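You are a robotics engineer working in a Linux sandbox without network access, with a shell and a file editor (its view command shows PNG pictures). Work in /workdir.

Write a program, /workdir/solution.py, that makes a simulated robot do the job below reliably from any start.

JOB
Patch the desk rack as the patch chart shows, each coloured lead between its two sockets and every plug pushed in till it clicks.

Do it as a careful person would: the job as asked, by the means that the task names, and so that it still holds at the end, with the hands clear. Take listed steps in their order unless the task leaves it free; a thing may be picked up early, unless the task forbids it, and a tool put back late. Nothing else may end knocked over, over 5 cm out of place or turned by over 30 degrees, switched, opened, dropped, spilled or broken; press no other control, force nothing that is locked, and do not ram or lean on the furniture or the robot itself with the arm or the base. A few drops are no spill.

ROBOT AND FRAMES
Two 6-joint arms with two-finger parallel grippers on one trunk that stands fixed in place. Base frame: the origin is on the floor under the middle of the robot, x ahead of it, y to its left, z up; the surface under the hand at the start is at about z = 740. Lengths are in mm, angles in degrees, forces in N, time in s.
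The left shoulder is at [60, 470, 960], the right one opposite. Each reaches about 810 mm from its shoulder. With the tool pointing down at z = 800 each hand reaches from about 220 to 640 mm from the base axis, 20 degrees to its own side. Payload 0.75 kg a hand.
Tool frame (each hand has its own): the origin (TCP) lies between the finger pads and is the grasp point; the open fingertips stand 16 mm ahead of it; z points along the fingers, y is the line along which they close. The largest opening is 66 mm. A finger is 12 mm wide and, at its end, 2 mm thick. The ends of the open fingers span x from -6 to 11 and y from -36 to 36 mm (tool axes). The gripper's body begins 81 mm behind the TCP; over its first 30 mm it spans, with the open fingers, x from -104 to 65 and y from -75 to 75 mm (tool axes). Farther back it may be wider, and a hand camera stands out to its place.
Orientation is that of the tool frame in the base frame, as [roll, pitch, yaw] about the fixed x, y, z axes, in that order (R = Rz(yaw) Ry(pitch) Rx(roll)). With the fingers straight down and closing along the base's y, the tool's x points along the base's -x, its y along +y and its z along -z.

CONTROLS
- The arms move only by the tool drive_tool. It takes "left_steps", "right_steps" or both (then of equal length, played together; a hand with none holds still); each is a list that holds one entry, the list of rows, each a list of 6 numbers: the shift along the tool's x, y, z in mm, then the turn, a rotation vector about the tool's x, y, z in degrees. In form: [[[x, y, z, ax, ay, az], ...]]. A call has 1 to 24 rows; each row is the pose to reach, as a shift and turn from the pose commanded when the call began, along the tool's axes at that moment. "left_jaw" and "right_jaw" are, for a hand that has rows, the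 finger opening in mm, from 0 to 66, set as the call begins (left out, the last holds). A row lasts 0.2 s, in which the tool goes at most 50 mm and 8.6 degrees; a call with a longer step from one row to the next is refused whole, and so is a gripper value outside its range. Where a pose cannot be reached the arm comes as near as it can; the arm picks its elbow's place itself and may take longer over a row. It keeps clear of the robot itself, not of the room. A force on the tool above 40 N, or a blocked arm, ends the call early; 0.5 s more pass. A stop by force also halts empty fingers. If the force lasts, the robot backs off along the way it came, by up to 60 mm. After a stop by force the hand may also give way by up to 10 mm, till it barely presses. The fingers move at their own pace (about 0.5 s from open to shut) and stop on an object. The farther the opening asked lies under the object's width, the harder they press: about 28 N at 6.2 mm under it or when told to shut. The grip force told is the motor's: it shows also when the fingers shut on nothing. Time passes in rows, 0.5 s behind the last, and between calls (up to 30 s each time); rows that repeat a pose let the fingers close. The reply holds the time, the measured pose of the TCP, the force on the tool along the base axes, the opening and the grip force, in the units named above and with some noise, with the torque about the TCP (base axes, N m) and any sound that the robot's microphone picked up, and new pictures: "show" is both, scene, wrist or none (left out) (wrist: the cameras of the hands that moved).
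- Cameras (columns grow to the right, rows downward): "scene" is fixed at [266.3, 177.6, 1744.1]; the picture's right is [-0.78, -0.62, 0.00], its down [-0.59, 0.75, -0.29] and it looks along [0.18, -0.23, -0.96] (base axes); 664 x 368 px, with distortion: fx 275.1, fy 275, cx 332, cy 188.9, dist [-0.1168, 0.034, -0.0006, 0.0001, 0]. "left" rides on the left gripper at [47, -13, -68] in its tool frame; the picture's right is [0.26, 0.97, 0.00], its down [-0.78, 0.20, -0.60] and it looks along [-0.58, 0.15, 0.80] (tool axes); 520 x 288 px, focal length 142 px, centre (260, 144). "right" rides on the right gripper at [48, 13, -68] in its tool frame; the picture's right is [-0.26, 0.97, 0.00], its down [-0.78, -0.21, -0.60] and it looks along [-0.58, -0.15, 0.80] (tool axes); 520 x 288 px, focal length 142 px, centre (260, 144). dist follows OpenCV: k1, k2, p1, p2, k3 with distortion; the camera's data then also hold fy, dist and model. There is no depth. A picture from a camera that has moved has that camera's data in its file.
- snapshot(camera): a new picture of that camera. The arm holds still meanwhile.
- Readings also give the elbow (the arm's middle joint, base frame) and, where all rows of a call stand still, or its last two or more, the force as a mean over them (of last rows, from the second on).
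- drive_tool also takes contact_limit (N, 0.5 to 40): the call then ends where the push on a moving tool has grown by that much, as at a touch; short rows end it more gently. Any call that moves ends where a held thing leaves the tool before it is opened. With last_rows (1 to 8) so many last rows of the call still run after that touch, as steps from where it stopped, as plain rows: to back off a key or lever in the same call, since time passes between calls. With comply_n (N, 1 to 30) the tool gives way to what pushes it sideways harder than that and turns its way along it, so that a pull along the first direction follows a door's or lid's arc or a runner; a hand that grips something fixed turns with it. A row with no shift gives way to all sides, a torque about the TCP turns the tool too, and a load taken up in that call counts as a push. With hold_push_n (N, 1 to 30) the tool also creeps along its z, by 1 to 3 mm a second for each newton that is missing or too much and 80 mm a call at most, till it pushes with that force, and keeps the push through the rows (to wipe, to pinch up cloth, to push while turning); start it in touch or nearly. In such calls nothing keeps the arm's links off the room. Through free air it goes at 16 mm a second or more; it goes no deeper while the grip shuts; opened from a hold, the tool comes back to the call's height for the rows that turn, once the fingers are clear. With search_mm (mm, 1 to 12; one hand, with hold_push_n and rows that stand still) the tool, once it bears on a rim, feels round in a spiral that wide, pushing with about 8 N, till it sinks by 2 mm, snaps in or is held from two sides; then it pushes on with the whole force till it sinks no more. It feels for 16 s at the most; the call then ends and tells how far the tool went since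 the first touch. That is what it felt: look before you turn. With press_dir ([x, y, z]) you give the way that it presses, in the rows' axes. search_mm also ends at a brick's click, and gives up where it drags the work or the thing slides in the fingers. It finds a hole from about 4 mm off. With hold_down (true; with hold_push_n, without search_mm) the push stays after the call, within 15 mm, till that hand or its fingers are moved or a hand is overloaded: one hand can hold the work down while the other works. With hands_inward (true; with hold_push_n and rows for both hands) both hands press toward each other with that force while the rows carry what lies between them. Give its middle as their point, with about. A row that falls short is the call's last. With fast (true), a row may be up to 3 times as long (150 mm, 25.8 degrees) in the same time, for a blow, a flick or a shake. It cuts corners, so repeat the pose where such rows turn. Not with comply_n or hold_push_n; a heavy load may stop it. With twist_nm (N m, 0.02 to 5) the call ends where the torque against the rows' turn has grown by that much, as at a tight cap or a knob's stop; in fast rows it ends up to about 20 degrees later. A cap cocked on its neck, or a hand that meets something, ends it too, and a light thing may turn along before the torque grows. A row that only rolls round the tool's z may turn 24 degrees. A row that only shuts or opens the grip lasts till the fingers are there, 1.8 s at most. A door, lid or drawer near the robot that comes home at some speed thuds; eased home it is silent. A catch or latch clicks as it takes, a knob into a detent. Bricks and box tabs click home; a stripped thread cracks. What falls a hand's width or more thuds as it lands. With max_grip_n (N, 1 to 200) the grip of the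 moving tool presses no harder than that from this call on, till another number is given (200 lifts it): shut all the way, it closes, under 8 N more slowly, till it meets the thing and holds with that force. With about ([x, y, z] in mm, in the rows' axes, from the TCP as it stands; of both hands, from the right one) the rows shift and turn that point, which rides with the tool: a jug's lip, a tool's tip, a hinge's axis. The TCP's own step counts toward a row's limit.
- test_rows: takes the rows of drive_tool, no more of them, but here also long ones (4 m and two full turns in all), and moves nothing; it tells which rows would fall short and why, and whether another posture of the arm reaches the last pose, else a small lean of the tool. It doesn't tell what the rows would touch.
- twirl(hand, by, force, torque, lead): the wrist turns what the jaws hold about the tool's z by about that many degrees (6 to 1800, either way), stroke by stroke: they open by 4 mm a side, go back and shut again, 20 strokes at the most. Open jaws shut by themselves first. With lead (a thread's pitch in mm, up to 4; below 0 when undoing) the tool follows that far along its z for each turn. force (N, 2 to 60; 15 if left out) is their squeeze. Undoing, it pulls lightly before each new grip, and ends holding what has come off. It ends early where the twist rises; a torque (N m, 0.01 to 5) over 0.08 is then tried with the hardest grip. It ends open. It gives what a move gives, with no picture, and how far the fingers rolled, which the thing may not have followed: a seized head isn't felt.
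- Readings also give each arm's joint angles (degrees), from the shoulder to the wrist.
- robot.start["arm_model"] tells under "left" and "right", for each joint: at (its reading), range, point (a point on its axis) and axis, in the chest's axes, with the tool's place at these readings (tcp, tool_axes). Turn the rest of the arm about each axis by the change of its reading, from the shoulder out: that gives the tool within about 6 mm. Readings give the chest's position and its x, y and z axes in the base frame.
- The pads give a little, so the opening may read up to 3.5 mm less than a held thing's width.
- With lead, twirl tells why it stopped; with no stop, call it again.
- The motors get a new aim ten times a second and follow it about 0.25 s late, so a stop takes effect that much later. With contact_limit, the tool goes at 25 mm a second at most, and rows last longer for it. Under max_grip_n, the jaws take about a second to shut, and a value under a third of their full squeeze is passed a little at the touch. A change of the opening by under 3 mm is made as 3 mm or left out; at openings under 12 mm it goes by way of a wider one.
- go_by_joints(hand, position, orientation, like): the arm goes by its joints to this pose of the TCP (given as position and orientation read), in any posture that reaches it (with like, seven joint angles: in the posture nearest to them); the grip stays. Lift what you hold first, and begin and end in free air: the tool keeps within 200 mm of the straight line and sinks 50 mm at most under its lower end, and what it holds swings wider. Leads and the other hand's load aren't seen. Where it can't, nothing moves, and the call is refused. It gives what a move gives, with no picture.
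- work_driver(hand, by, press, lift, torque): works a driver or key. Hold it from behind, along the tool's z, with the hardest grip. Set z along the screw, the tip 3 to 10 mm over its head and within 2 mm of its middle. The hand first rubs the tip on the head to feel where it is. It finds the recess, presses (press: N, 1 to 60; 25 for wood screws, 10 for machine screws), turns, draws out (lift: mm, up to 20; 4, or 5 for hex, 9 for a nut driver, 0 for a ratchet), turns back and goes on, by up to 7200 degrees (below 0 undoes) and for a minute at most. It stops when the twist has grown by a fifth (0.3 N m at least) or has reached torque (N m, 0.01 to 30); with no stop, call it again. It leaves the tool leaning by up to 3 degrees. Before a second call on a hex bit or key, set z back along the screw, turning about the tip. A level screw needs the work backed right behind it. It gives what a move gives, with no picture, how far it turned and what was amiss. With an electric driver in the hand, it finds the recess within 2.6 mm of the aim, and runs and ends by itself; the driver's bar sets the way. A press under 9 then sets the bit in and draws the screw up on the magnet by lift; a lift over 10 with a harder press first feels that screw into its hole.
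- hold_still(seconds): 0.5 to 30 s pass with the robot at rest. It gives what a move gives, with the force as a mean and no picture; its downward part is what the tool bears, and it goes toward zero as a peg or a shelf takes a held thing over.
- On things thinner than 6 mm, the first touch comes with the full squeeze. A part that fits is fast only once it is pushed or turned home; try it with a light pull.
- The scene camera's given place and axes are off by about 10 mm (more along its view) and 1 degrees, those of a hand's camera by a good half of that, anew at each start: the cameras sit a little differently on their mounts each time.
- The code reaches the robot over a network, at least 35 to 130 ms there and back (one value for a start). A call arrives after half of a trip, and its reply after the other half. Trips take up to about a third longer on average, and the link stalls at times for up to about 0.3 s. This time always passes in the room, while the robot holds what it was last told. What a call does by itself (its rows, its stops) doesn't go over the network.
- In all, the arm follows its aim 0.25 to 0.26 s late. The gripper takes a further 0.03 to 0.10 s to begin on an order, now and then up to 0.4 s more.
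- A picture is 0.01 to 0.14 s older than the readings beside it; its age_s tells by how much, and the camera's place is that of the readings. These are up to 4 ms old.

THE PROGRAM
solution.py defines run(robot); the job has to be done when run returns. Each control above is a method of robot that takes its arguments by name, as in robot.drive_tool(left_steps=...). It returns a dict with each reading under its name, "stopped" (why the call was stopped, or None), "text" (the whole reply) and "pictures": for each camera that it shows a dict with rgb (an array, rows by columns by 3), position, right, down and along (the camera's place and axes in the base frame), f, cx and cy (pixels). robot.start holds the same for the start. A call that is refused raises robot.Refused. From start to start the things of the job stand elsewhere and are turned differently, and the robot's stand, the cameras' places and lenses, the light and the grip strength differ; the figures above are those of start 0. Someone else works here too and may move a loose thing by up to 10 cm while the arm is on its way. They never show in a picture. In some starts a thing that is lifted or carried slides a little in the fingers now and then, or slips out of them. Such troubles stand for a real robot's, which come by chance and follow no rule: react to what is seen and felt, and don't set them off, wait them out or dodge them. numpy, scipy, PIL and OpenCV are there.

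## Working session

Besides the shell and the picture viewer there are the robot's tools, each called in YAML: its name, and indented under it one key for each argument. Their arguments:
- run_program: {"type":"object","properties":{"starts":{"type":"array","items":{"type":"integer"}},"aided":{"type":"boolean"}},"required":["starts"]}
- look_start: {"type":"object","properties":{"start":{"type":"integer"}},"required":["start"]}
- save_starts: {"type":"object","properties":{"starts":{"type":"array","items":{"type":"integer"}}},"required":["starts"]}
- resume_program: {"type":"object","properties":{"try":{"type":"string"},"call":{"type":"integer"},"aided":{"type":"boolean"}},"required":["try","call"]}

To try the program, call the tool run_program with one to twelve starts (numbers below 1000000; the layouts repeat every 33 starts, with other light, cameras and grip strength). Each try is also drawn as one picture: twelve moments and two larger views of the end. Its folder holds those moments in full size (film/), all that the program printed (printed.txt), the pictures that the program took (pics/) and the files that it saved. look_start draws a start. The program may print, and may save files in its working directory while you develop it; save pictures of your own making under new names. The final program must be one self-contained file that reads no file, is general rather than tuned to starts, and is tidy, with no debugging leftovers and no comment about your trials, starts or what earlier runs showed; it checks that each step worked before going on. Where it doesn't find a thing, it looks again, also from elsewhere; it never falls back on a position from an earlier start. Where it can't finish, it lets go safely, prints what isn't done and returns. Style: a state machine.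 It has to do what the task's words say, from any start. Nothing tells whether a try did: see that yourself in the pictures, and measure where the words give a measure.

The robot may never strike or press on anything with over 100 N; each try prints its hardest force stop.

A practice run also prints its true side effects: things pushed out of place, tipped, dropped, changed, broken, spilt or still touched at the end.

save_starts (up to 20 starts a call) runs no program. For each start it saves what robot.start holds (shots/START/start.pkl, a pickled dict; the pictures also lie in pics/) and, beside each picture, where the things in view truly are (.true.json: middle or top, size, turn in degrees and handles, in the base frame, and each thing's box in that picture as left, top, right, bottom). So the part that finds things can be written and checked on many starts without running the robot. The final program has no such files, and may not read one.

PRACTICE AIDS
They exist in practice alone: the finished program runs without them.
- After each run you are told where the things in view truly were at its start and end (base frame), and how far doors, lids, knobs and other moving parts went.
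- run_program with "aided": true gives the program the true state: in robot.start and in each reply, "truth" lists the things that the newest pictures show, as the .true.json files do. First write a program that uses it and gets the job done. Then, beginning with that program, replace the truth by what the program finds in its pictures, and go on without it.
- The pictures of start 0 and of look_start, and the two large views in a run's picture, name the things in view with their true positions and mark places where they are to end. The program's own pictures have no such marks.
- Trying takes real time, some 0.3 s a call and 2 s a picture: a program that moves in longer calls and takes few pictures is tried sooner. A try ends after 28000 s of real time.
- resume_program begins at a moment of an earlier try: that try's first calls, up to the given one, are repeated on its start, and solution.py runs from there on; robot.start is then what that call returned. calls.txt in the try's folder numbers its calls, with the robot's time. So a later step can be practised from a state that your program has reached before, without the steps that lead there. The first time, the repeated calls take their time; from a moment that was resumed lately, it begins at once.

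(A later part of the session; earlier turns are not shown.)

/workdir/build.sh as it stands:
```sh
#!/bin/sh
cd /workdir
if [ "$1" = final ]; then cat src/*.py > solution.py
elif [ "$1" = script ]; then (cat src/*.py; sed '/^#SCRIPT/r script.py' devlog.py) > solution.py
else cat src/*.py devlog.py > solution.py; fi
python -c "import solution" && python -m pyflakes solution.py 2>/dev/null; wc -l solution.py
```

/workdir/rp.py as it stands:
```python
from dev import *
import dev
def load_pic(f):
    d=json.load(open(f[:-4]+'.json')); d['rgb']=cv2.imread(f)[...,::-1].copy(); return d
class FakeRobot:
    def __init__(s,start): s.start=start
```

```bash
cd /workdir && cat src/e_plug.py src/j_grips.py
```

```text
# ---------------------------------------------------------------- plugs
# A plug's frame: origin at its tip, x the way it points. Its parts are given by their distance behind the tip.

PLUG_HEIGHT, HOME_DEPTH, CABLE_LENGTH = 6.8, 25.0, 350.0
HAIRPIN = 50.0      # between the plugs of a slack lead
FLANK, RING, SHOULDER, BAND, HEEL = range(5)
BODY, BY_BAND, ON_BAND, BESIDE, NOSE = range(5)
Sighting = namedtuple("Sighting", "plug agreeing likeness")


def plug_edges():
    """Edge points of a plug: distance behind the tip, radius, angle from the side facing the camera, kind, group."""
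    rows = []

    def add(behind, radius, angle, kind):
        group = rows[-1][-1] + 1 if rows else 0
        rows.extend([*row, kind, group] for row in zip(*np.broadcast_arrays(behind, radius, angle)))

    for angle in (-90, 90):
        for behind in (np.linspace(28, 38, 7), np.linspace(40, 50, 6), np.linspace(65, 73, 5)):
            add(behind, np.interp(behind, [28, 57, 73], [6.2, 6.52, 6.18]), angle, FLANK)
    for behind in (8.2, 12.93):
        add(behind, 3.17, np.linspace(-40, 40, 5), RING)
    add(25.26, 5.8, np.linspace(-50, 50, 9), SHOULDER)
    for behind in (52.16, 62.1):
        add(behind, 6.52, np.linspace(-55, 55, 11), BAND)
    for side in (-1, 1):
        add(80.6, 4.2, side * np.linspace(42, 58, 3), HEEL)
    rows = np.array(rows)
    return rows[:, 0], rows[:, 1], np.radians(rows[:, 2]), rows[:, 3].astype(int), rows[:, 4].astype(int)


PLUG_EDGES = plug_edges()


def plug_points(tip, axis, eye, behind, radius, angle):
    """Points on the surface of plugs (tips and axes may be batches), as seen from an eye."""
    tip, axis = tip[..., None, :], axis[..., None, :]
    toward = eye - tip
    toward = toward - axis * (toward * axis).sum(-1, keepdims=True)
    distance = np.linalg.norm(toward, axis=-1)
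    toward = unit(toward)
    limit = np.arccos(np.minimum(radius / distance, 0.9))
    angle = np.clip(angle, -limit, limit)[..., None]
    across = np.cross(axis, toward)
    return tip - behind[:, None] * axis + radius[:, None] * (np.cos(angle) * toward + np.sin(angle) * across)


def plug_pixels(picture, plug, behind, radius, angle):
    return picture.project(picture.camera, plug_points(plug.p, plug.R[:, 0], picture.camera.p, behind, radius, angle))


def telling_colour(colour):
    """The direction in colour that tells a plug from the desk, lit or in shadow."""
    if colour == "white":
        return np.array([0.1, 0.5, 0.85])
    paint = np.array(PAINTS[colour][0], float)
    return paint - unit(WOOD) * (paint @ unit(WOOD))


def measure_plug_edges(picture, plug, colour, reach):
    """Edge points of a plug near where its pose expects them: index, pixel, normal, standard error and contrast."""
    behind, radius, angle, kind, group = PLUG_EDGES
    uv = plug_pixels(picture, plug, behind, radius, angle)
    side = kind == FLANK
    tangent = plug_pixels(picture, plug, behind + side, radius, angle + 0.05 * ~side) - uv
    inner = plug_pixels(picture, plug, behind + np.where(kind == HEEL, -1, ~side), radius, angle * ~side) - uv
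    scale = np.linalg.norm(plug_pixels(picture, plug, behind + 1, radius, angle) - uv, axis=1)
    eye = -plug.inv()(picture.camera.p)[0]
    use = picture.free(uv, reach + 2) & (scale > np.array([0.3, 0.9, 0.3, 0.35, 0.9])[kind])
    index = np.flatnonzero(use & ((kind != SHOULDER) | (eye > 15)) & ((kind != HEEL) | (eye < 90)))
    if len(index) < 8:
        return index[:0], uv[:0], uv[:0], scale[:0], scale[:0]
    uv, normal, kind = uv[index], unit(tangent[index])[:, ::-1] * [1, -1], kind[index]
    inward = np.sign((inner[index] * normal).sum(1))
    known = np.outer(inward * np.isin(kind, (FLANK, SHOULDER, HEEL)), telling_colour(colour))
    offset, strength = find_edges(picture, uv, normal, reach, kind == RING, group[index], 0.6, known)
    found = uv + offset[:, None] * normal
    error = edge_spread(strength) * np.array([1.7, 1.0, 1.3, 0.8, 1.3])[kind]
    before, after = (sample(picture.rgb, found + k * normal).mean(1) + 10 for k in (-2.5, 2.5))
    contrast = (before - after) / (before + after) * (kind != RING)
    return [part[strength > 5] for part in (index, found, normal, error, contrast)]


def plug_moved(plug, step):
    """The plug moved in its own axes about the middle of its barrel."""
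    middle = Pose([-45.0, 0, 0])
    return plug @ middle.moved(step[:6]) @ middle.inv()


def fit_plug_edges(picture, prior, colour, spread, step):
    """Refine a plug's step from a prior pose on its edges. Returns its pose and how many edge points agree.

    A seventh parameter tells how far the bright side of an edge spreads into the dark one."""
    step, agreeing = np.r_[step, 0.0], 0
    for reach in (4, 2.5, 1.5):
        index, found, normal, error, contrast = measure_plug_edges(picture, plug_moved(prior, step), colour, reach)
        if len(index) < 12:
            return plug_moved(prior, step), 0
        parts = [part[index] for part in PLUG_EDGES[:3]]

        def misfit(s):
            off = ((plug_pixels(picture, plug_moved(prior, s), *parts) - found) * normal).sum(1)
            return (off + (0.1 + s[6]) * contrast) / error

        step, _, residual = robust_fit(misfit, step, 1.5, np.r_[spread, 0.12])
        agreeing = int((np.abs(residual * error) < 0.7).sum())
    return plug_moved(prior, step), agreeing


def plug_patches():
    """Points on and round a plug: distance behind the tip, radius, angle, weight of its paint there, and part."""
    rows = []
    for behind in (27, 31, 36, 41, 46, 50, 65, 69, 73, 78):
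        part = BY_BAND if 45 < behind < 70 else BODY
        rows += [(behind, 6.3 - 1.5 * (behind > 75), angle, 1.0, part) for angle in (-45, 0, 45)]
        rows += [(behind, radius, angle, -0.45, BESIDE) for radius in (8.5, 11.5) for angle in (-90, 90)]
    rows += [(behind, 6.7, angle, -0.4, ON_BAND) for behind in (55.5, 57.5, 59.5) for angle in (-35, 0, 35)]
    rows += [(behind, 6.0, angle, -0.5, BESIDE) for behind in (10, 16, 22, 86) for angle in (-90, 90)]
    rows += [(behind, 2.0, angle, -0.3, NOSE) for behind in (6, 11, 16, 21) for angle in (-90, 90)]
    rows += [(behind, 2.0, 0, 0.7, BODY) for behind in (85, 89, 93)]
    rows = np.array(rows)
    return rows[:, 0], rows[:, 1], np.radians(rows[:, 2]), rows[:, 3], rows[:, 4]


PLUG_PATCHES = plug_patches()


def plug_likeness(picture, colour, tips, axes):
    """How much the picture shows a plug of this colour at each of a batch of poses; 1 is a perfect match."""
    behind, radius, angle, weight, part = PLUG_PATCHES
    uv = picture.project(picture.camera, plug_points(tips, axes, picture.camera.p, behind, radius, angle))
    seen = picture.free(uv, 0)
    paint = sample(picture.paints[PAINT[colour]], uv)
    seen &= (weight < 0) | (sum(picture.paint_at(PAINT[name], uv) for name in LEAD_COLOURS if name != colour) < 0.6)
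    light = sample(picture.rgb, uv) @ unit(np.array(PAINTS[colour][0], np.float32))

    def mean(values, which):
        return (values * seen)[:, part == which].sum(1) / np.maximum(seen[:, part == which].sum(1), 1)

    full = np.maximum(weight, 0)
    shape = (paint * weight * seen).sum(1) / np.maximum(seen @ full, 0.6 * full.sum())
    band = np.clip(1 - mean(light, ON_BAND) / (mean(light, BY_BAND) + 1), 0, 1)
    band = np.where(seen[:, part == ON_BAND].sum(1) > 2, 0.25 + 0.75 * np.tanh(band / 0.4), 0.75)
    return shape * band * (1 - (0.25 if colour == "white" else 0.5) * mean(paint, NOSE))


def match_plug(picture, prior, colour, spread):
    """The step from a prior pose at which the picture looks most like a plug, and the likeness there."""
    def score(steps):
        axes = Rotation.from_rotvec(np.radians(steps[:, 3:])).apply(X)
        tips = prior(steps[:, :3] + 45 * (axes - X))
        return plug_likeness(picture, colour, tips, axes @ prior.R.T) - 0.003 * ((steps / spread) ** 2).sum(1)

    return best_of_swarm(score, spread, 7, 150)


def recognise_plug(picture, prior, colour, spread):
    """A sighting of a plug that is expected near a prior pose."""
    spread = np.array(spread, float)
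    step, likeness = match_plug(picture, prior, colour, spread)
    fits = [fit_plug_edges(picture, prior, colour, spread, start) for start in (step, np.zeros(6))]
    return Sighting(*fits[fits[1][1] > fits[0][1]], likeness)


def level(plug):
    """The plug as it would lie flat on the desk."""
    return Pose([*plug.p[:2], PLUG_HEIGHT], rot(yaw_of(plug) * Z))


def resting(plug):
    """The plug lying flat, unless it is clearly propped up by something."""
    pitch = np.degrees(np.arcsin(plug.R[2, 0]))
    if plug(-50 * X)[2] < PLUG_HEIGHT + 3 and abs(pitch) < 7:
        return level(plug)
    return Pose(plug.p, rot(yaw_of(plug) * Z) @ rot(-pitch * Y))


def either_way(plug):
    """The plug, and the same turned round about its band: a white one looks much alike both ways."""
    return plug, plug @ Pose(-114 * X, rot(180 * Z))


def in_socket(socket, depth, roll=0.0):
    """A plug on a socket's axis, its tip that far in."""
    return Pose(SOCKETS[socket] + depth * X, rot(roll * X))


def mask_plug(picture, plug, blocked):
    """Block the pixels of a plug's barrel, or free a strip along its middle that was taken for the fingers."""
    stops, radius = ((26, 55, 80), 7.0) if blocked else ((0, 45, 95), 5.6)
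    behind, angle = np.array(list(product(stops, np.radians([-90, 90])))).T
    outline = plug_pixels(picture, plug, behind, np.full(6, radius), angle)
    if np.abs(outline).max() < 2000:
        cv2.fillConvexPoly(picture.blocked, cv2.convexHull(np.rint(outline).astype(np.int32)), int(blocked))


def covered_length(picture, plug, colour, length):
    """How far from its tip another lead lies across the front part of a plug, if one does."""
    behind = np.arange(2.0, length)
    uv = plug_pixels(picture, plug, behind, np.where(behind < 25, 3.2, 6.3), 0 * behind)
    other = sum(picture.paint_at(PAINT[name], uv) * (behind > 27 if name == "white" else 1)     # bright metal looks white
                for name in LEAD_COLOURS if name != colour)
    covered = np.convolve(other, np.ones(4) / 4, "same") > 0.75
    return behind[covered].max(initial=0.0)


def find_plugs(picture, colour, least=0.25):
    """The plugs of one colour that lie on the desk in a picture: likeness and pose, the best first."""
    grid = np.stack(np.meshgrid(np.arange(-380, -8, 2.5), np.arange(-620, 620, 2.5), [PLUG_HEIGHT]), -1)[:, :, 0]
    uv = picture.project(picture.camera, grid)
    paint = sample(picture.paints[PAINT[colour]], uv) * picture.free(uv, 0)
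    body = cv2.blur(paint.astype(np.float32), (4, 4)) - cv2.blur(paint.astype(np.float32), (17, 17))
    peaks = np.flatnonzero((body > 0.25) & (body > cv2.dilate(body, np.ones((3, 3))) - 0.12))
    spots = grid.reshape(-1, 3)[peaks[np.argsort(-body.ravel()[peaks])[:250]]]
    if not len(spots):
        return []
    yaws = np.arange(0, 360, 10.0)
    spot, yaw, behind = (a.ravel() for a in np.meshgrid(np.arange(len(spots)), np.arange(len(yaws)), [34, 42, 70]))
    axes = np.array([heading(a) for a in yaws])[yaw]
    tips = spots[spot] + behind[:, None] * axes
    values = np.concatenate([plug_likeness(picture, colour, tips[k:k + 4000], axes[k:k + 4000])
                             for k in range(0, len(tips), 4000)])
    values[tips[:, 0] > 5] = 0
    found, bands = [], tips - 52 * axes
    while len(found) < 4 and values.max() > 0.7 * least:
        best = values.argmax()
        matches = []
        for prior in either_way(Pose(tips[best], rot(yaws[yaw[best]] * Z))):
            step, value = match_plug(picture, prior, colour, np.array([3, 2, 0.5, 0.1, 0.5, 5]))
            matches.append((value, plug_moved(prior, step)))
        found.append(max(matches, key=lambda entry: entry[0]))
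        local = found[-1][1].inv()(bands) + 52 * X
        values[(np.abs(local[:, 0]) < 32) & (np.abs(local[:, 1]) < 10)] = 0
    return sorted((entry for entry in found if entry[0] > least), key=lambda entry: -entry[0])


def locate_plug(picture, prior, colour):
    """The pose of a plug that a close picture shows about at a prior pose, be it propped up, or None."""
    seen, turned = (recognise_plug(picture, way, colour, [6, 5, 2, 0.1, 3, 6]) for way in either_way(prior))
    if seen.agreeing < max(60, turned.agreeing):
        eye = picture.camera.p
        for plug in [way for _, found in find_plugs(picture, colour) for way in either_way(found)]:
            middle = plug(-50 * X)
            for height in (PLUG_HEIGHT, 18, 30, 42) if np.linalg.norm(middle - prior(-50 * X)) < 45 else ():
                raised = plug.shifted((eye - middle) * (height - middle[2]) / (eye - middle)[2])
                other = recognise_plug(picture, raised, colour, [4, 3, 5, 0.1, 10, 5])
                seen = other if other.agreeing > seen.agreeing + 8 else seen
    return seen.plug if seen.likeness > 0.5 and seen.agreeing > 32 else None


# ---------------------------------------------------------------- grips

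OPENING = 24.0
HOVER = 55.0        # of the hand over its place for a grip
GRIP_PLACES = {42.0: 0.0, 49.0: 0.15, 57.0: 0.4, 66.0: 0.6, 72.0: 1.0}     # behind the tip, with their costs
AWKWARD = 5.0       # the cost from which on a plug is better laid down and taken anew
UNFIT = 15.0        # the cost from which on a grip isn't used for pushing at all
BURIED = 3.0        # the cost of what is in the way from which on a plug is first pulled out by its cable

# Lean and turn of the hand, and their cost; a grip that costs AWKWARD or more can't push a plug in.
GRIP_STYLES = ((30, 0, 0.0), (24, 0, 0.2), (10, 0, AWKWARD), (10, 180, AWKWARD + 1))

# The pose is the tool's, in the frame of what it takes.
Grip = namedtuple("Grip", "cost obstruction arm pose behind handy")
Taking = namedtuple("Taking", "somehow handily")


def hand_points(opening):
    """Points on and between the fingers and on the gripper's body, in the tool frame."""
    fingers = [(x, share * (opening / 2 + 1.9 + 0.4 * t), 16 - t)
               for t in (0, 8, 16, 26, 38, 50) for x in (-1.2 - 0.35 * t, 3.5 - 0.07 * t, 8.5 + 0.21 * t)
               for share in np.linspace(-1, 1, 13)]
    body = [*product((-104, -75), (-25, -8, 8, 25), (-81, -111)), *product((-20, 20), (-75, -55, 55, 75), [-81]),
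            *product([65], (-30, 30), [-68])]
    return np.array(fingers + body, float)


HAND_POINTS = hand_points(OPENING)


def intrusion(points, filled, margin):
    """How far points reach into a margin round the plugs in these sockets and their stiff cable ends, or under them."""
    x, y, z = points.T
    depths = [np.minimum(np.minimum(radius - np.abs(y - SOCKETS[socket, 1]), radius + SOCKETS[socket, 2] - z), x + length)
              for socket in filled for radius, length in ((6.5, 60.0), (3.0, 98.0))]
    return max(np.max(depths) + margin, 0.0) if depths else 0.0


def crowding(tool, filled):
    """The cost of a tool pose for coming close to plugs in their sockets, to the rack or to the desk."""
    points = tool(HAND_POINTS)
    x, _, z = points.T
    if np.minimum(x + 5, RACK_TOP + 5 - z).max() > 0 or z[HAND_POINTS[:, 2] < -60].min() < 10:
        return HOPELESS
    depth = intrusion(points, filled, 4.0)
    return (depth / 3) ** 2 + 20 * (depth > 5.5)


def widest_opening(tool, filled):
    """How far the fingers can open at a pose without meeting the desk or plugs in their sockets."""
    for opening in (50, 42, 34):
        points = tool(hand_points(opening))
        if points[:, 2].min() > 1.5 and not intrusion(points, filled, 2.0):
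            return opening
    return OPENING


def hovering(tool):
    """The pose above a grip from which to look at it, with the wide open fingers clear of the rack."""
    near = tool(hand_points(66))[:, 0].max() > -15
    return tool.shifted((RACK_TOP + 18 if near else HOVER) * Z)


def grip_pose(behind, lean, roll=0.0, turn=0.0):
    """The tool's pose in the frame of a plug that lies on the desk, with the open fingertips just off the desk."""
    axes = tool_axes(turn, lean, roll)
    lowest = (HAND_POINTS[HAND_POINTS[:, 2] == 16] @ axes.T)[:, 2].min()
    reach = (0.3 - PLUG_HEIGHT - lowest) / np.cos(np.radians(roll))
    contact = np.array([3.0, 0, (reach + 3.0 * np.sin(np.radians(lean))) / np.cos(np.radians(lean))])
    return Pose(-behind * X - axes @ contact, axes)


def off_desk(tool):
    """The tool's pose, raised if need be till the fingertips clear the desk."""
    return tool.shifted(max(0.3 - tool(HAND_POINTS)[:, 2].min(), 0) * Z)


def as_held(plug, centred=False):
    """A plug's pose in the tool frame, rolled about its own axis till its y lies along the line of the jaws."""
    keep = np.array([1, not centred, 1])
    axis = unit(plug.R[:, 0] * keep)
    up = unit(np.cross(axis, -Y * np.sign(axis[0])))
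    return Pose(plug.p * keep, np.stack([axis, np.cross(up, axis), up], 1))


def bite(held):
    """How far the fingertips reach past the axis of a held plug."""
    return -held.inv()([(-1.2, 0, 16), (8.5, 0, 16)])[:, 2].min()


def best_roll(arm, held, socket, filled):
    """The least cost of pushing a held plug home in a socket, and the roll about its axis that has it."""
    options = []
    for roll in -arm.side * np.array([0, -10, 10, 18, 26, 33, 40]):
        tool = in_socket(socket, HOME_DEPTH + 1, roll) @ held.inv()
        options.append((arm.posture(tool)[0] + crowding(tool, set(filled) - {socket}) + (roll / 32) ** 2, roll))
    return min(options)


def way_up(tool, held, filled):
    """The least shift along the desk after which the hand and its plug can rise freely."""
    body = (tool @ held)(-np.arange(0, 100, 5)[:, None] * X)

    def cost(shift):
        return (max(body[:, 0].max() + shift[0] + 18, 0) ** 2 / 9 + (intrusion(body + shift, filled, 10.0) / 2) ** 2
                + crowding(tool.shifted(shift), filled) + np.hypot(shift[0], 1.5 * shift[1]) / 25)

    return min(np.array(list(product(range(0, -101, -5), (0, -8, 8, -16, 16), [0]))), key=cost)


def clutter(pictures, points, colours, own=None):
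    """How surely a lead of these colours covers each point, in the picture that shows it freest.

    own gives the colour of the lead that is to be taken, and points along its part that doesn't count."""
    values = [np.full(len(points), np.nan)]
    for picture in pictures:
        uv = picture.project(picture.camera, points)
        counts = True
        if own:
            sight = unit(points - picture.camera.p)
            counts = np.linalg.norm(np.cross(own[1][:, None] - picture.camera.p, sight), axis=-1).min(0) > 9.5
        value = sum(picture.paint_at(PAINT[name], uv) * (counts if own and name in (own[0], "white") else 1)
                    for name in colours)
        values.append(np.where(picture.free(uv, 0), value, np.nan))
    values = np.fmin.reduce(values)
    return np.maximum(np.where(np.isnan(values), 0.0, values) - 0.3, 0).mean()


def patch(xs, half_width, z):
    return np.array(list(product(xs, np.arange(-half_width, half_width + 0.1, 1.5), [z])))


def hindrance(pictures, place, own, raised, snags):
    """The cost of a grip for what lies where the fingertips go, what hangs where the fingers lean, and grips that failed."""
    below = clutter(pictures, place(patch(np.arange(-8, 8.1, 2), 15, -1.5)), LEAD_COLOURS, own)
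    above = clutter(pictures, place(patch(np.arange(-26, 0, 2), 18, 17)), raised, own)
    return 25 * below + 15 * above + 3.5 * sum(np.exp(-(np.linalg.norm(place.p - snag) / 11) ** 2) for snag in snags)


def grips_at(arm, thing, behind, obstruction, filled):
    """For each style, the best grip that far behind the origin of a thing."""
    for lean, turn, extra in GRIP_STYLES:
        grips = []
        for roll in (0, -7, 7, -13, 13):
            pose = grip_pose(behind, lean, roll, turn)
            in_the_way = min(obstruction + crowding(thing @ pose, filled), 2.5 * BURIED)
            cost = arm.posture(thing @ pose)[0] + (roll / 11) ** 2 + extra + GRIP_PLACES.get(behind, 0) + in_the_way
            grips.append(Grip(cost, in_the_way, arm, pose, behind, extra < AWKWARD))
        yield min(grips, key=lambda grip: grip.cost)


def plug_grips(arm, pictures, colour, plug, filled, snags):
    """The ways for an arm to take a plug; filled gives the colours in the sockets."""
    own = colour, plug(-np.arange(0, 125, 4)[:, None] * X)
    across = clutter(pictures, plug(patch(np.r_[-78:-65:2, -49:-28:2], 3, 6)), [name for name in LEAD_COLOURS if name != colour])
    grips = []
    for behind in GRIP_PLACES:
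        obstruction = 30 * across + hindrance(pictures, plug @ Pose(-behind * X), own, set(filled.values()), snags)
        grips += grips_at(arm, plug, behind, obstruction, filled)
    return grips


def least_costs(grips, saving=0.0):
    """The least cost among some grips, and among those of them that can push a plug in."""
    costs = [(max(grip.cost - saving, 0.2), grip.handy) for grip in grips]
    return Taking(min(cost for cost, _ in costs), min(cost for cost, handy in costs if handy))


def cable_grip(arm, picture, colour, plug, filled, snags):
    """The tool's pose for taking a plug's cable at a free place, or None."""
    points = trace_cable([picture], colour, plug, 17)
    shows = paint_seen([picture], colour, points)
    best = HOPELESS / 4, None
    for k in range(2, len(points) - 2):
        along = points[k - 1] - points[k + 1]
        place = Pose([*points[k, :2], PLUG_HEIGHT], rot(np.degrees(np.arctan2(along[1], along[0])) * Z))
        if shows[k - 1:k + 2].mean() > 0.7 and place.p[0] > DESK_FRONT + 55:
            obstruction = hindrance([picture], place, (colour, points), set(filled.values()), snags)
            for grip in grips_at(arm, place, 0.0, obstruction, filled):
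                cost = 0.3 * grip.cost + grip.obstruction + k / 8
                best = min(best, (cost, place @ grip.pose), key=lambda entry: entry[0])
    return best[1]


def way_out(arm, picture, tool, colour, plug, filled):
    """The pull on a cable after which its plug, trailing behind, lies freest."""
    middle = plug(-50 * X)
    distance = np.linalg.norm(tool.p - middle)
    others = [name for name in LEAD_COLOURS if name != colour]

    def cost(pull):
        end = tool.p + pull
        axis = unit(middle - end) * [1, 1, 0]
        after = Pose([*(end + (distance + 50) * axis)[:2], PLUG_HEIGHT], rot(np.degrees(np.arctan2(axis[1], axis[0])) * Z))
        way = np.linspace(tool.p, end, 10)[:, None] * [1, 1, 0] + patch([0], 12, 5)
        return (arm.posture(tool.shifted(pull))[0] / 3 + sum(3 * np.exp(-((after(-55 * X)[1] - SOCKETS[s, 1]) / 30) ** 2) for s in filled)
                + 25 * clutter([picture], after(patch(np.arange(-85, 0, 4), 12, 0)), others)
                + 25 * clutter([picture], way.reshape(-1, 3), others) + crowding(tool.shifted(pull), filled)
                + max(DESK_FRONT + 25 - end[0], 0) / 5 + max(after.p[0] - plug.p[0] + 45, 0) / 10
                + 1 - unit(pull) @ unit(tool.p - middle))

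    return min((length * heading(yaw) for length in (50, 70, 90) for yaw in range(90, 271, 15)), key=cost)
```

```bash
cd /workdir && rm -f runs/020_*/log.pkl; ./build.sh; cat src/i_arm.py src/h_errors.py src/d_fingers.py
```

```text
2433 solution.py


# ---------------------------------------------------------------- one arm

FRICTION = np.array([0.2, 0.95, 0.4, 0.45, 0.25, 0.45])     # half the band in which a joint sticks, degrees
SAG = np.array([0.0, 0.5, 0.1, 0.0, 0.1, 0.0])              # how far a joint hangs beyond its command, degrees
STIFFNESS = np.array([2.5, 6.0, 6.0, 1.5, 2.5, 0.5])        # N m a degree


class Interrupted(Exception):
    """A move ended before its last row, or there is no way to make it."""


class OutOfReach(Interrupted):
    """The arm fell short of a row."""


class Arm:
    """Moves in the desk frame. The joints stick and sag, so each command leads its aim by a learnt amount."""

    def __init__(self, robot, hand):
        self.robot, self.hand = robot, hand
        self.kinematics = Kinematics(robot.start, hand)
        self.side = self.kinematics.side
        self.take(robot.start)
        droop = self.q[[1, 2, 4]].sum() - 180.0
        self.command = self.q - np.array([self.q[0] - self.q[5], 0.7 * droop, 0.15 * droop, self.q[3], 0.15 * droop, 0])
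        self.bias, self.band = -SAG, FRICTION
        self.mount = self.errors = None
        self.clicked = self.popped = self.sees_rack = False

    def take(self, reply):
        self.reply = reply
        self.reading = Pose(reply[self.hand + "_position"], Rotation.from_euler(
            "xyz", reply[self.hand + "_orientation"], degrees=True).as_matrix())
        self.q = self.kinematics.follow(self.reading, np.array(reply[self.hand + "_joint angles"])[JOINTS])
        self.width = reply[self.hand + "_gripper_width"]
        self.force = np.array(reply[self.hand + "_ft_force"])
        self.pictures = dict(reply.get("pictures") or {})

    @property
    def tool(self):
        return self.errors.tool(self.q)

    def posture(self, pose):
        """The strain of the best posture for a pose of the tool, and roughly its readings."""
        ideal = self.errors.base(self.errors.state).inv() @ pose
        best = np.inf, None
        for bent in (1, -1):
            q = self.kinematics.solve(ideal, bent)
            if q is None:
                break
            q -= self.errors.state[Errors.OFFSET]
            best = min(best, (self.kinematics.strain(q), q), key=lambda entry: entry[0])
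        return best

    def joints_for(self, pose, q):
        """Readings close to given ones at which the tool truly is at a pose."""
        for _ in range(3):
            q = self.kinematics.follow(self.kinematics.pose(q) @ self.errors.tool(q).inv() @ pose, q)
        return q

    def call(self, control, command, arguments):
        """Use a control that ends at a joint command, unless it is stopped."""
        try:
            self.take(control(**arguments))
        except self.robot.Refused as refusal:
            raise Interrupted(str(refusal))
        self.command = command
        heard = " ".join(line for line in self.reply["text"].splitlines() if "heard" in line)
        self.clicked |= "snap" in heard or "click" in heard
        self.popped |= "pop" in heard
        if self.reply["stopped"] or "out of reach" in self.reply["text"]:
            self.command, self.bias = self.q, -SAG
            raise Interrupted(self.reply["stopped"]) if self.reply["stopped"] else OutOfReach("out of reach")

    def play(self, commands, jaw=None, show=False):
        """Send joint commands as rows, split where a step is too long for one."""
        path = [self.command]
        for q in commands:
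            step = self.kinematics.pose(q).minus(self.kinematics.pose(path[-1]))
            parts = int(max(np.linalg.norm(step[:3]) / 44, np.linalg.norm(step[3:]) / 7.6)) + 1
            path += list(np.linspace(path[-1], q, parts + 1)[1:])
        for first in range(1, len(path), 24):
            part = path[first:first + 24]
            origin = self.kinematics.pose(self.command).inv()
            rows = [(origin @ self.kinematics.pose(q)).minus(Pose(0 * Z)).tolist() for q in part]
            arguments = {self.hand + "_steps": [rows]}
            if jaw is not None:
                arguments[self.hand + "_jaw"] = float(jaw)
            if show and first + 24 >= len(path):
                arguments["show"] = "wrist"
            self.call(self.robot.drive_tool, part[-1], arguments)

    def hop(self, q):
        """Go by the joints alone, which gets past a straight wrist."""
        pose = self.kinematics.pose(q)
        self.call(self.robot.go_by_joints, q, dict(
            hand=self.hand, position=pose.p.tolist(), like=np.insert(q, 2, 0.0).tolist(),
            orientation=Rotation.from_matrix(pose.R).as_euler("xyz", degrees=True).tolist()))

    def relax(self, jaw=None, rows=3, show=False):
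        """Stay put with the motors slack."""
        self.play([self.q + self.bias] * rows, jaw, show)

    def glide(self, path, jaw=None, show=False, learn=True):
        """Go along a joint path with the friction made up for, ease into its end, and leave the motors slack."""
        start, end = self.q, path[-1]
        before = path[-2] if len(path) > 1 else start
        if np.abs(end - before).max() > 1.0:
            path = path[:-1] + [end + share * (before - end) for share in (0.35, 0.1, 0.0)]
        at, way, commands = start, np.zeros(6), []
        for q in path:
            moving = np.abs(q - at) > 0.025
            way, at = np.where(moving, np.sign(q - at), way), np.where(moving, q, at)
            commands.append(q + self.bias + way * self.band)
        self.play(commands + [commands[-1]] * 2 + [end + self.bias], jaw, show)
        if learn:
            short = self.kinematics.least_step(end, self.reading.p, self.kinematics.pose(end).minus(self.reading),
                                               np.array([1, 1, 1, 3, 3, 3]))
            stuck = (np.abs(self.q - start) < 0.03) & (np.abs(end - start) > 0.04)
            short = (np.clip(short, -0.5, 0.5) + 0.06 * way * stuck) * np.abs(way)
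            self.bias = self.bias + 0.45 * short
            self.band = np.clip(self.band + 0.25 * short * way, 0.3 * FRICTION, 2.0 * FRICTION)

    def route(self, start, end, pace=35.0):
        """A joint path on which the TCP goes straight while the wrist's joints turn evenly."""
        a, b = self.kinematics.pose(start).p, self.kinematics.pose(end).p
        count = int(max(np.linalg.norm(b - a) / pace, np.abs(end - start).max() / 7)) + 1
        return [self.kinematics.place(a + (b - a) * t, start + (end - start) * t)
                for t in np.arange(1, count + 1) / count]

    def lines(self, q, poses, pace):
        """A joint path from q on which the tool goes in straight lines through some poses."""
        path = [q]
        for pose in poses:
            origin = self.errors.tool(path[-1])
            step = pose.minus(origin)
            count = int(max(np.linalg.norm(step[:3]), 3 * np.linalg.norm(step[3:])) / pace) + 1
            for t in np.arange(1, count + 1) / count:
                path.append(self.joints_for(origin.moved(t * step), path[-1]))
        return path[1:]

    def go(self, pose, *onward, work=None, jaw=None, show=False, pace=35.0):
        """Go through free air to a pose and straight on, in the posture that suits the pose of the work to come."""
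        q = self.posture(work or pose)[1]
        if q is None:
            raise Interrupted("out of reach")
        q = self.lines(self.joints_for(work or pose, q), [pose], 15.0)[-1]
        rest = [q] * len(onward) + self.lines(q, onward, 9.0)
        try:
            self.glide(self.route(self.q, q, pace) + rest, jaw, show)
        except OutOfReach:
            if abs(self.q[4]) > 12:
                raise
            self.hop(q + self.bias)
            self.glide([q] + rest, jaw, show)

    def slide(self, *poses, rise=0.0, pace=10.0, jaw=None, show=False, learn=True):
        """Go in straight lines through some poses, and then rise with the wrist's joints as they are."""
        path = self.lines(self.q, poses, pace)
        if rise > 0:
            path += self.route(path[-1], self.kinematics.place(self.kinematics.pose(path[-1]).p + rise * Z, path[-1]), pace)
        self.glide(path, jaw, show, learn)

    def settle(self, pose, point, weight, within, tries=4):
        """Nudge the joints till a point of the tool is where the pose has it, each axis counted by its weight."""
        for left in range(tries, -1, -1):
            step = np.r_[pose(point) - self.tool(point), pose.minus(self.tool)[3:]]
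            off = np.linalg.norm(step[:3] * weight)
            if off < within or not left:
                return off
            self.glide([self.q + self.kinematics.least_step(self.q, self.reading(point), step, np.r_[weight, 1, 1, 1])])

    def press(self, pose, point, force):
        """Hold a pose while pushing toward the rack through a point of the tool, making up for the joints' give."""
        q = self.joints_for(pose, self.q)
        way = np.sign(self.joints_for(pose.shifted(3 * X), q) - q)
        torque = force * np.degrees(self.kinematics.jacobian(q, self.kinematics.pose(q)(point))[0]) / 1000
        self.play([q + self.bias + way * self.band + torque / STIFFNESS] * 3)

    def picture(self):
        """The hand camera's picture of this moment."""
        if self.hand not in self.pictures:
            self.play([self.command], show=True)
        return Picture(self.pictures.pop(self.hand))

    def calibrate_mount(self, picture):
        """Find where the camera truly sits from a picture of the open fingers. Returns whether that worked."""
        self.mount, share = fit_mount(picture, self.reading.inv() @ picture.pose, self.width)
        return share > 0.75

    def look(self, picture=None):
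        """Take a picture, and learn from the rack in it where the hand truly is."""
        picture = picture or self.picture()
        picture.block_fingers(self.mount)
        self.errors.arrive(self.q)
        expected = self.errors.expect(self.q, self.mount)
        seen, after, value, share = track_rack(picture, *expected[:2])
        self.sees_rack = value > 12 and share > 0.2
        if self.sees_rack:
            self.errors.learn(expected, seen, after)
        picture.camera = self.tool @ self.mount
        return picture


class Errors:
    """What lies between an arm's readings and where its tool is in the desk frame: a Kalman filter.

    Its state holds the shoulder's misplacement, each joint's offset, sag and passing error, and the
    hand's misplacement on the wrist."""

    BASE, OFFSET, SAG, PASSING, HAND = slice(0, 6), slice(6, 12), slice(12, 18), slice(18, 24), slice(24, 30)
    PASSING_SPREAD = np.array([0.06, 0.06, 0.1, 0.25, 0.15, 0.15])

    def __init__(self, kinematics, origin, spread):
        self.kinematics = kinematics
        self.origin = np.array(origin, float)
        self.state = np.zeros(30)
        self.cover = np.diag(np.r_[[spread] * 3, 0.2, 0.2, 0.2, 1, 1, 1, 3, 3, 3, 0.01, 0.3, 0.3, 0.3, 0.3, 0.3,
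                                   self.PASSING_SPREAD, 1, 1, 1, 0.5, 0.5, 0.5] ** 2)
        self.last = None

    def joints(self, q, state):
        pose, axes, points = self.kinematics.chain(q)
        mass = pose([10, 0, -110])
        lever = np.cross(axes, mass - points)[:, 2] / np.array([1, 400, 300, 100, 100, 100])
        return q + state[self.OFFSET] + state[self.SAG] * lever + state[self.PASSING]

    def base(self, state):
        """The base frame's pose in the desk frame."""
        shoulder = Pose(self.kinematics.shoulder)
        return shoulder.moved(state[self.BASE]).shifted(-self.origin) @ shoulder.inv()

    def tool(self, q, state=None):
        """The tool's true pose in the desk frame at these readings."""
        state = self.state if state is None else state
        return self.base(state) @ self.kinematics.pose(self.joints(q, state)) @ Pose(0 * Z).moved(state[self.HAND])

    def arrive(self, q):
        """Let the passing errors fade with the way the joints have come."""
        if self.last is not None:
            keep = np.ones(30)
            keep[self.PASSING] = 0.95 * np.exp(-np.linalg.norm(q - self.last) / 60.0)
            self.state *= keep
            self.cover *= np.outer(keep, keep)
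            self.cover[self.PASSING, self.PASSING] += np.diag((1 - keep[self.PASSING] ** 2) * self.PASSING_SPREAD ** 2)
        self.last = np.array(q)

    def expect(self, q, mount):
        """The camera's pose, its covariance, and its slope with respect to the state."""
        camera = self.tool(q) @ mount
        slope = np.stack([(self.tool(q, self.state + 0.01 * e) @ mount).minus(camera) * 100 for e in np.eye(30)], 1)
        return camera, slope @ self.cover @ slope.T + np.diag([0.25, 0.25, 0.25, 0.08, 0.08, 0.08]) ** 2, slope

    def learn(self, expected, seen, after):
        """Take in the camera's pose and covariance as they are after looking at the rack."""
        camera, before, slope = expected
        gain = self.cover @ slope.T @ np.linalg.inv(before)
        self.state = self.state + gain @ seen.minus(camera)
        self.cover = self.cover - gain @ (before - after) @ gain.T


# ---------------------------------------------------------------- the fingers, as the hand's camera sees them

def finger_edges(width):
    """Points on the outline of the two fingertips in the tool frame, with the outline's direction there."""
    points, along, group = [], [], []
    for side in (-1, 1):
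        y = side * width / 2
        for k, (corner, way, stops) in enumerate((
                ((8.5, y, 16), (-1, 0, 0), np.linspace(2, 8, 8)),
                ((-1.2, y, 16), (-0.349, side * 0.093, -1), np.linspace(3, 36, 16)),
                ((8.5, y + side * 1.86, 16), (0.214, side * 0.406, -1), np.linspace(2, 20, 16)))):
            points += [np.array(corner) + t * np.array(way) for t in stops]
            along += [unit(np.array(way, float))] * len(stops)
            group += [3 * (side > 0) + k] * len(stops)
    return np.array(points), np.array(along), np.array(group)


def finger_outline(picture, mount, width):
    """Pixels of the fingertips' outline, the normals that point off the fingers, and the edge each is on."""
    points, along, group = finger_edges(width)
    uv = picture.project(mount, points)
    normal = unit(picture.project(mount, points + along) - uv)[:, ::-1] * [1, -1]
    return uv, normal * np.array([1, 1, -1, -1, -1, 1])[group, None], group


def swarm_pixels(picture, camera, steps, points):
    """Pixels of the points for each of a batch of small moves of the camera."""
    turns = Rotation.from_rotvec(np.radians(steps[:, 3:])).as_matrix() @ camera.R
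    return picture.pixel((points - (camera.p + steps[:, :3])[:, None]) @ turns)


def fit_mount(picture, mount, width):
    """The camera's true pose in the tool frame from a picture of the open fingers, and the share that fits."""
    points = finger_edges(width)[0]
    light = np.log(cv2.GaussianBlur(picture.rgb, (0, 0), 1.0).max(-1) + 10.0)
    light = np.clip(light, np.log(70.0), np.log(130.0))
    spread = np.array([6, 6, 6, 0.6, 0.6, 0.6])
    normal = finger_outline(picture, mount, width)[1]

    def score(steps):
        uv = swarm_pixels(picture, mount, steps, points)
        return sum(sample(light, uv + k * normal) - sample(light, uv - k * normal) for k in (1.5, 4)).mean(1)

    step = best_of_swarm(score, spread, 12)[0]
    for reach in (3, 2, 1.5):
        uv, normal, group = finger_outline(picture, mount.moved(step), width)
        offset, strength = find_edges(picture, uv, normal, reach, group < 0, group, 0.5)
        found, error = uv + offset[:, None] * normal, edge_spread(strength)
        step, _, residual = robust_fit(
            lambda s: ((picture.project(mount.moved(s), points) - found) * normal).sum(1) / error, step, 1.5, spread)
    return mount.moved(step), float(np.mean(np.abs(residual * error) < 0.7))
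```

run_program:
  starts: [44,49]
  aided: true

```text
start 44: the program ran to its end; ended at 1208 s after 491 calls; force stops 0; side effects: none; picture: runs/021_start44/film.png
truly, at the start (base frame, mm): red patch lead middle [328.0, 109.0, 744.0]; red patch plug middle [454.0, 113.0, 747.0], turned -100.0 degrees; red patch plug middle [445.0, 61.0, 747.0], turned -100.0 degrees; yellow patch lead middle [363.0, 359.0, 744.0]; yellow patch plug middle [487.0, 337.0, 747.0], turned -112.0 degrees; yellow patch plug middle [468.0, 288.0, 747.0], turned -112.0 degrees; blue patch lead middle [350.0, -260.0, 750.0]; blue patch plug middle [321.0, -131.0, 747.0], turned -1.0 degrees; blue patch plug middle [442.0, -151.0, 748.0], turned -30.0 degrees; white patch lead middle [333.0, -8.0, 744.0]; white patch plug middle [459.0, -5.0, 747.0], turned -100.0 degrees; white patch plug middle [450.0, -56.0, 747.0], turned -100.0 degrees; green patch lead middle [342.0, -246.0, 744.0]; green patch plug middle [471.0, -229.0, 747.0], turned -94.0 degrees; green patch plug middle [459.0, -281.0, 747.0], turned -92.0 degrees
truly, at the end (base frame, mm): red patch lead middle [421.0, 260.0, 766.0]; red patch plug middle [537.0, 234.0, 774.0], turned -90.0 degrees; red patch plug middle [536.0, 299.0, 774.0], turned -89.0 degrees; yellow patch lead middle [394.0, 151.0, 773.0]; yellow patch plug middle [537.0, 90.0, 774.0], turned -90.0 degrees; yellow patch plug middle [416.0, 299.0, 749.0], turned -40.0 degrees; blue patch lead middle [425.0, -74.0, 761.0]; blue patch plug middle [536.0, 39.0, 774.0], turned -88.0 degrees; blue patch plug middle [537.0, -185.0, 774.0], turned -91.0 degrees; white patch lead middle [429.0, -130.0, 761.0]; white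 patch plug middle [537.0, -11.0, 774.0], turned -89.0 degrees; white patch plug middle [537.0, -253.0, 774.0], turned -91.0 degrees; green patch lead middle [436.0, -190.0, 766.0]; green patch plug middle [536.0, -319.0, 774.0], turned -92.0 degrees; green patch plug middle [537.0, -61.0, 774.0], turned -88.0 degrees
Not done or not confirmed: yellow plug in socket 4

start 49: the program ran to its end; ended at 1009 s after 382 calls; force stops 0; side effects: none; picture: runs/021_start49/film.png
truly, at the start (base frame, mm): red patch lead middle [328.0, 190.0, 744.0]; red patch plug middle [452.0, 174.0, 747.0], turned -109.0 degrees; red patch plug middle [438.0, 130.0, 747.0], turned -106.0 degrees; yellow patch lead middle [359.0, 209.0, 747.0]; yellow patch plug middle [445.0, 304.0, 747.0], turned -53.0 degrees; yellow patch plug middle [479.0, 250.0, 747.0], turned -58.0 degrees; blue patch lead middle [326.0, -70.0, 744.0]; blue patch plug middle [457.0, -112.0, 747.0], turned -117.0 degrees; blue patch plug middle [408.0, -153.0, 747.0], turned -119.0 degrees; white patch lead middle [302.0, -42.0, 746.0]; white patch plug middle [383.0, 44.0, 747.0], turned -61.0 degrees; white patch plug middle [436.0, -6.0, 747.0], turned -66.0 degrees; green patch lead middle [361.0, -373.0, 744.0]; green patch plug middle [473.0, -314.0, 747.0], turned -75.0 degrees; green patch plug middle [487.0, -364.0, 747.0], turned -74.0 degrees
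truly, at the end (base frame, mm): red patch lead middle [413.0, 268.0, 761.0]; red patch plug middle [537.0, 300.0, 774.0], turned -90.0 degrees; red patch plug middle [536.0, 234.0, 774.0], turned -90.0 degrees; yellow patch lead middle [414.0, 130.0, 762.0]; yellow patch plug middle [537.0, 166.0, 774.0], turned -90.0 degrees; yellow patch plug middle [537.0, 90.0, 774.0], turned -90.0 degrees; blue patch lead middle [425.0, -74.0, 765.0]; blue patch plug middle [537.0, 39.0, 774.0], turned -88.0 degrees; blue patch plug middle [537.0, -185.0, 774.0], turned -92.0 degrees; white patch lead middle [428.0, -129.0, 765.0]; white patch plug middle [536.0, -11.0, 774.0], turned -88.0 degrees; white patch plug middle [537.0, -253.0, 774.0], turned -91.0 degrees; green patch lead middle [439.0, -189.0, 766.0]; green patch plug middle [537.0, -319.0, 774.0], turned -91.0 degrees; green patch plug middle [537.0, -61.0, 774.0], turned -88.0 degrees
All leads are patched.
```

```bash
cd /workdir && python od.py 021; grep -n "marks" runs/021_start49/dev.txt runs/020_start49/dev.txt; grep -n "mount\|look " runs/021_start44/dev.txt | head -40
```

```text
start44 t1202 Not done or not confirmed: yellow plug i
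     y352~416 y304~366 r125>2 r90/-48>1 w8>6 g-271~-365 g-219!home@489>11 b-151/101>5 b-100/-34>9 w-73>10 g-378>7 y365!down@753 y365!down@779 y419!down@806 y419!down@831 y365!down@857 D:y365 y376!down@912 y376!down@938 y418!down@964 y376!down@990 y418!down@1017 D:y376 y464!down@1076 y464!down@1101 y490>4
start49 t1004 All leads are patched.
     y306/36~365 w-2~-55 w59/38>6 b-135>9 b-104!in@409~-103 b-100>5 w-64>10 g-308>11 g-363>7 r232>1 y259~122 D:r144/-50 r195/-54>2 y355/38>3 y96>4
runs/021_start49/dev.txt:22:  marks red yellow [[0, -2], [1, -1]]
runs/021_start49/dev.txt:23:  marks yellow blue [[0, 0], [1, 1]]
runs/021_start49/dev.txt:24:  marks yellow white [[0, 0], [1, 1]]
runs/021_start49/dev.txt:25:  marks blue white [[0, 0], [1, 1]]
runs/020_start49/dev.txt:22:  marks red yellow [[0, 0], [1, 1]]
runs/020_start49/dev.txt:23:  marks yellow blue [[0, 0], [1, 1]]
runs/020_start49/dev.txt:24:  marks yellow white [[0, 0], [1, 1]]
runs/020_start49/dev.txt:25:  marks blue white [[0, 0], [1, 1]]
3:  mount 0.94
4:  look 1 left True (21, 0.26)
5:  mount 0.97
6:  look 2 right True (32, 0.34)
7:  look 3 left False (26, 0.14)
8:  look 4 left False (30, 0.13)
9:  look 5 left False (28, 0.15)
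10:  look 6 left False (26, 0.14)
11:  look 7 left False (29, 0.14)
12:  look 8 left False (39, 0.2)
17:  mount 1.00
18:  look 9 left True (52, 0.26)
19:  mount 0.99
20:  look 10 right True (51, 0.27)
21:  look 11 left True (54, 0.28)
22:  look 12 left True (71, 0.3)
23:  look 13 left True (81, 0.42)
24:  look 14 left True (69, 0.36)
25:  look 15 right True (68, 0.32)
26:  look 16 right True (81, 0.33)
27:  look 17 right True (82, 0.5)
28:  look 18 right True (74, 0.4)
```

```bash
cd /workdir && cat lg.py | head -70; cat dq.py
```

```text
from rp import *
def load(run):
    L=pickle.load(open(glob.glob(f'runs/{run}*/log.pkl')[0] if '_' in run else run,'rb')) if not run.endswith('pkl') else pickle.load(open(run,'rb'))
    return L
def loadrun(n,s): return pickle.load(open(f'runs/{n:03d}_start{s}/log.pkl','rb'))
def looks(L): return {e['n']:e for e in L if e['kind']=='look'}
def pic_of(e,hide=False):
    p=Picture(e['pics']); p.block_fingers(Pose(*e['mount'])); p.camera=Pose(*e['camera']); p.n=e['n']
    if hide:
        for s in e['seated']: mask_plug(p,in_socket(s,HOME_DEPTH),True)
    return p
def label(im,t): cv2.putText(im,str(t),(4,14),0,.5,(0,0,0),3);cv2.putText(im,str(t),(4,14),0,.5,(255,255,255),1); return im
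def show(L,ns,cols=3,s=1.0,crop=None,marks=True):
    K=looks(L); ims=[]
    for n in ns:
        e=K[n]; p=pic_of(e); im=bgr(p,s)
        F=[f for f in L if f['kind']=='plug' and f['n']==n]
        if F and marks: dots(im,plug_pixels(p,Pose(*F[0]['plug']),*PLUG_EDGES[:3]),s,r=.7)
        if crop: im=im[int(crop[1]*s):int(crop[3]*s),int(crop[0]*s):int(crop[2]*s)].copy()
        ims.append(label(im,f"{n} {e['state']} {e['rep']['time']}"))
    mont(ims,cols)
if __name__=='__main__':
    a=sys.argv; show(loadrun(int(a[1]),int(a[2])),eval('['+a[3]+']'),int(a[4]),float(a[5]),eval(a[6]) if len(a)>6 else None)
import sys; sys.path.insert(0,'.')
from lg import *
def dump(n,s,t0,t1):
    L=loadrun(n,s)
    for e in L:
        t=e['rep']['time']
        if t0<=t<=t1 and e['kind'] in('take',):
            h=e['h']; ex=[l for l in e['rep']['text'].split('\n') if not re.match(r'(left_|right_|chest|time|stops so far)',l)]
            print(t,e['state'],h,np.round(e['q'],1),'base',e['rep'][h+'_position'],e['rep'][h+'_orientation'],'desk',np.round(e['tool'][0]),'F',e['rep'][h+'_ft_force'],e['rep'][h+'_gripper_width'],ex)
import re
if __name__=='__main__':
    a=sys.argv; dump(int(a[1]),int(a[2]),float(a[3]),float(a[4]))
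```

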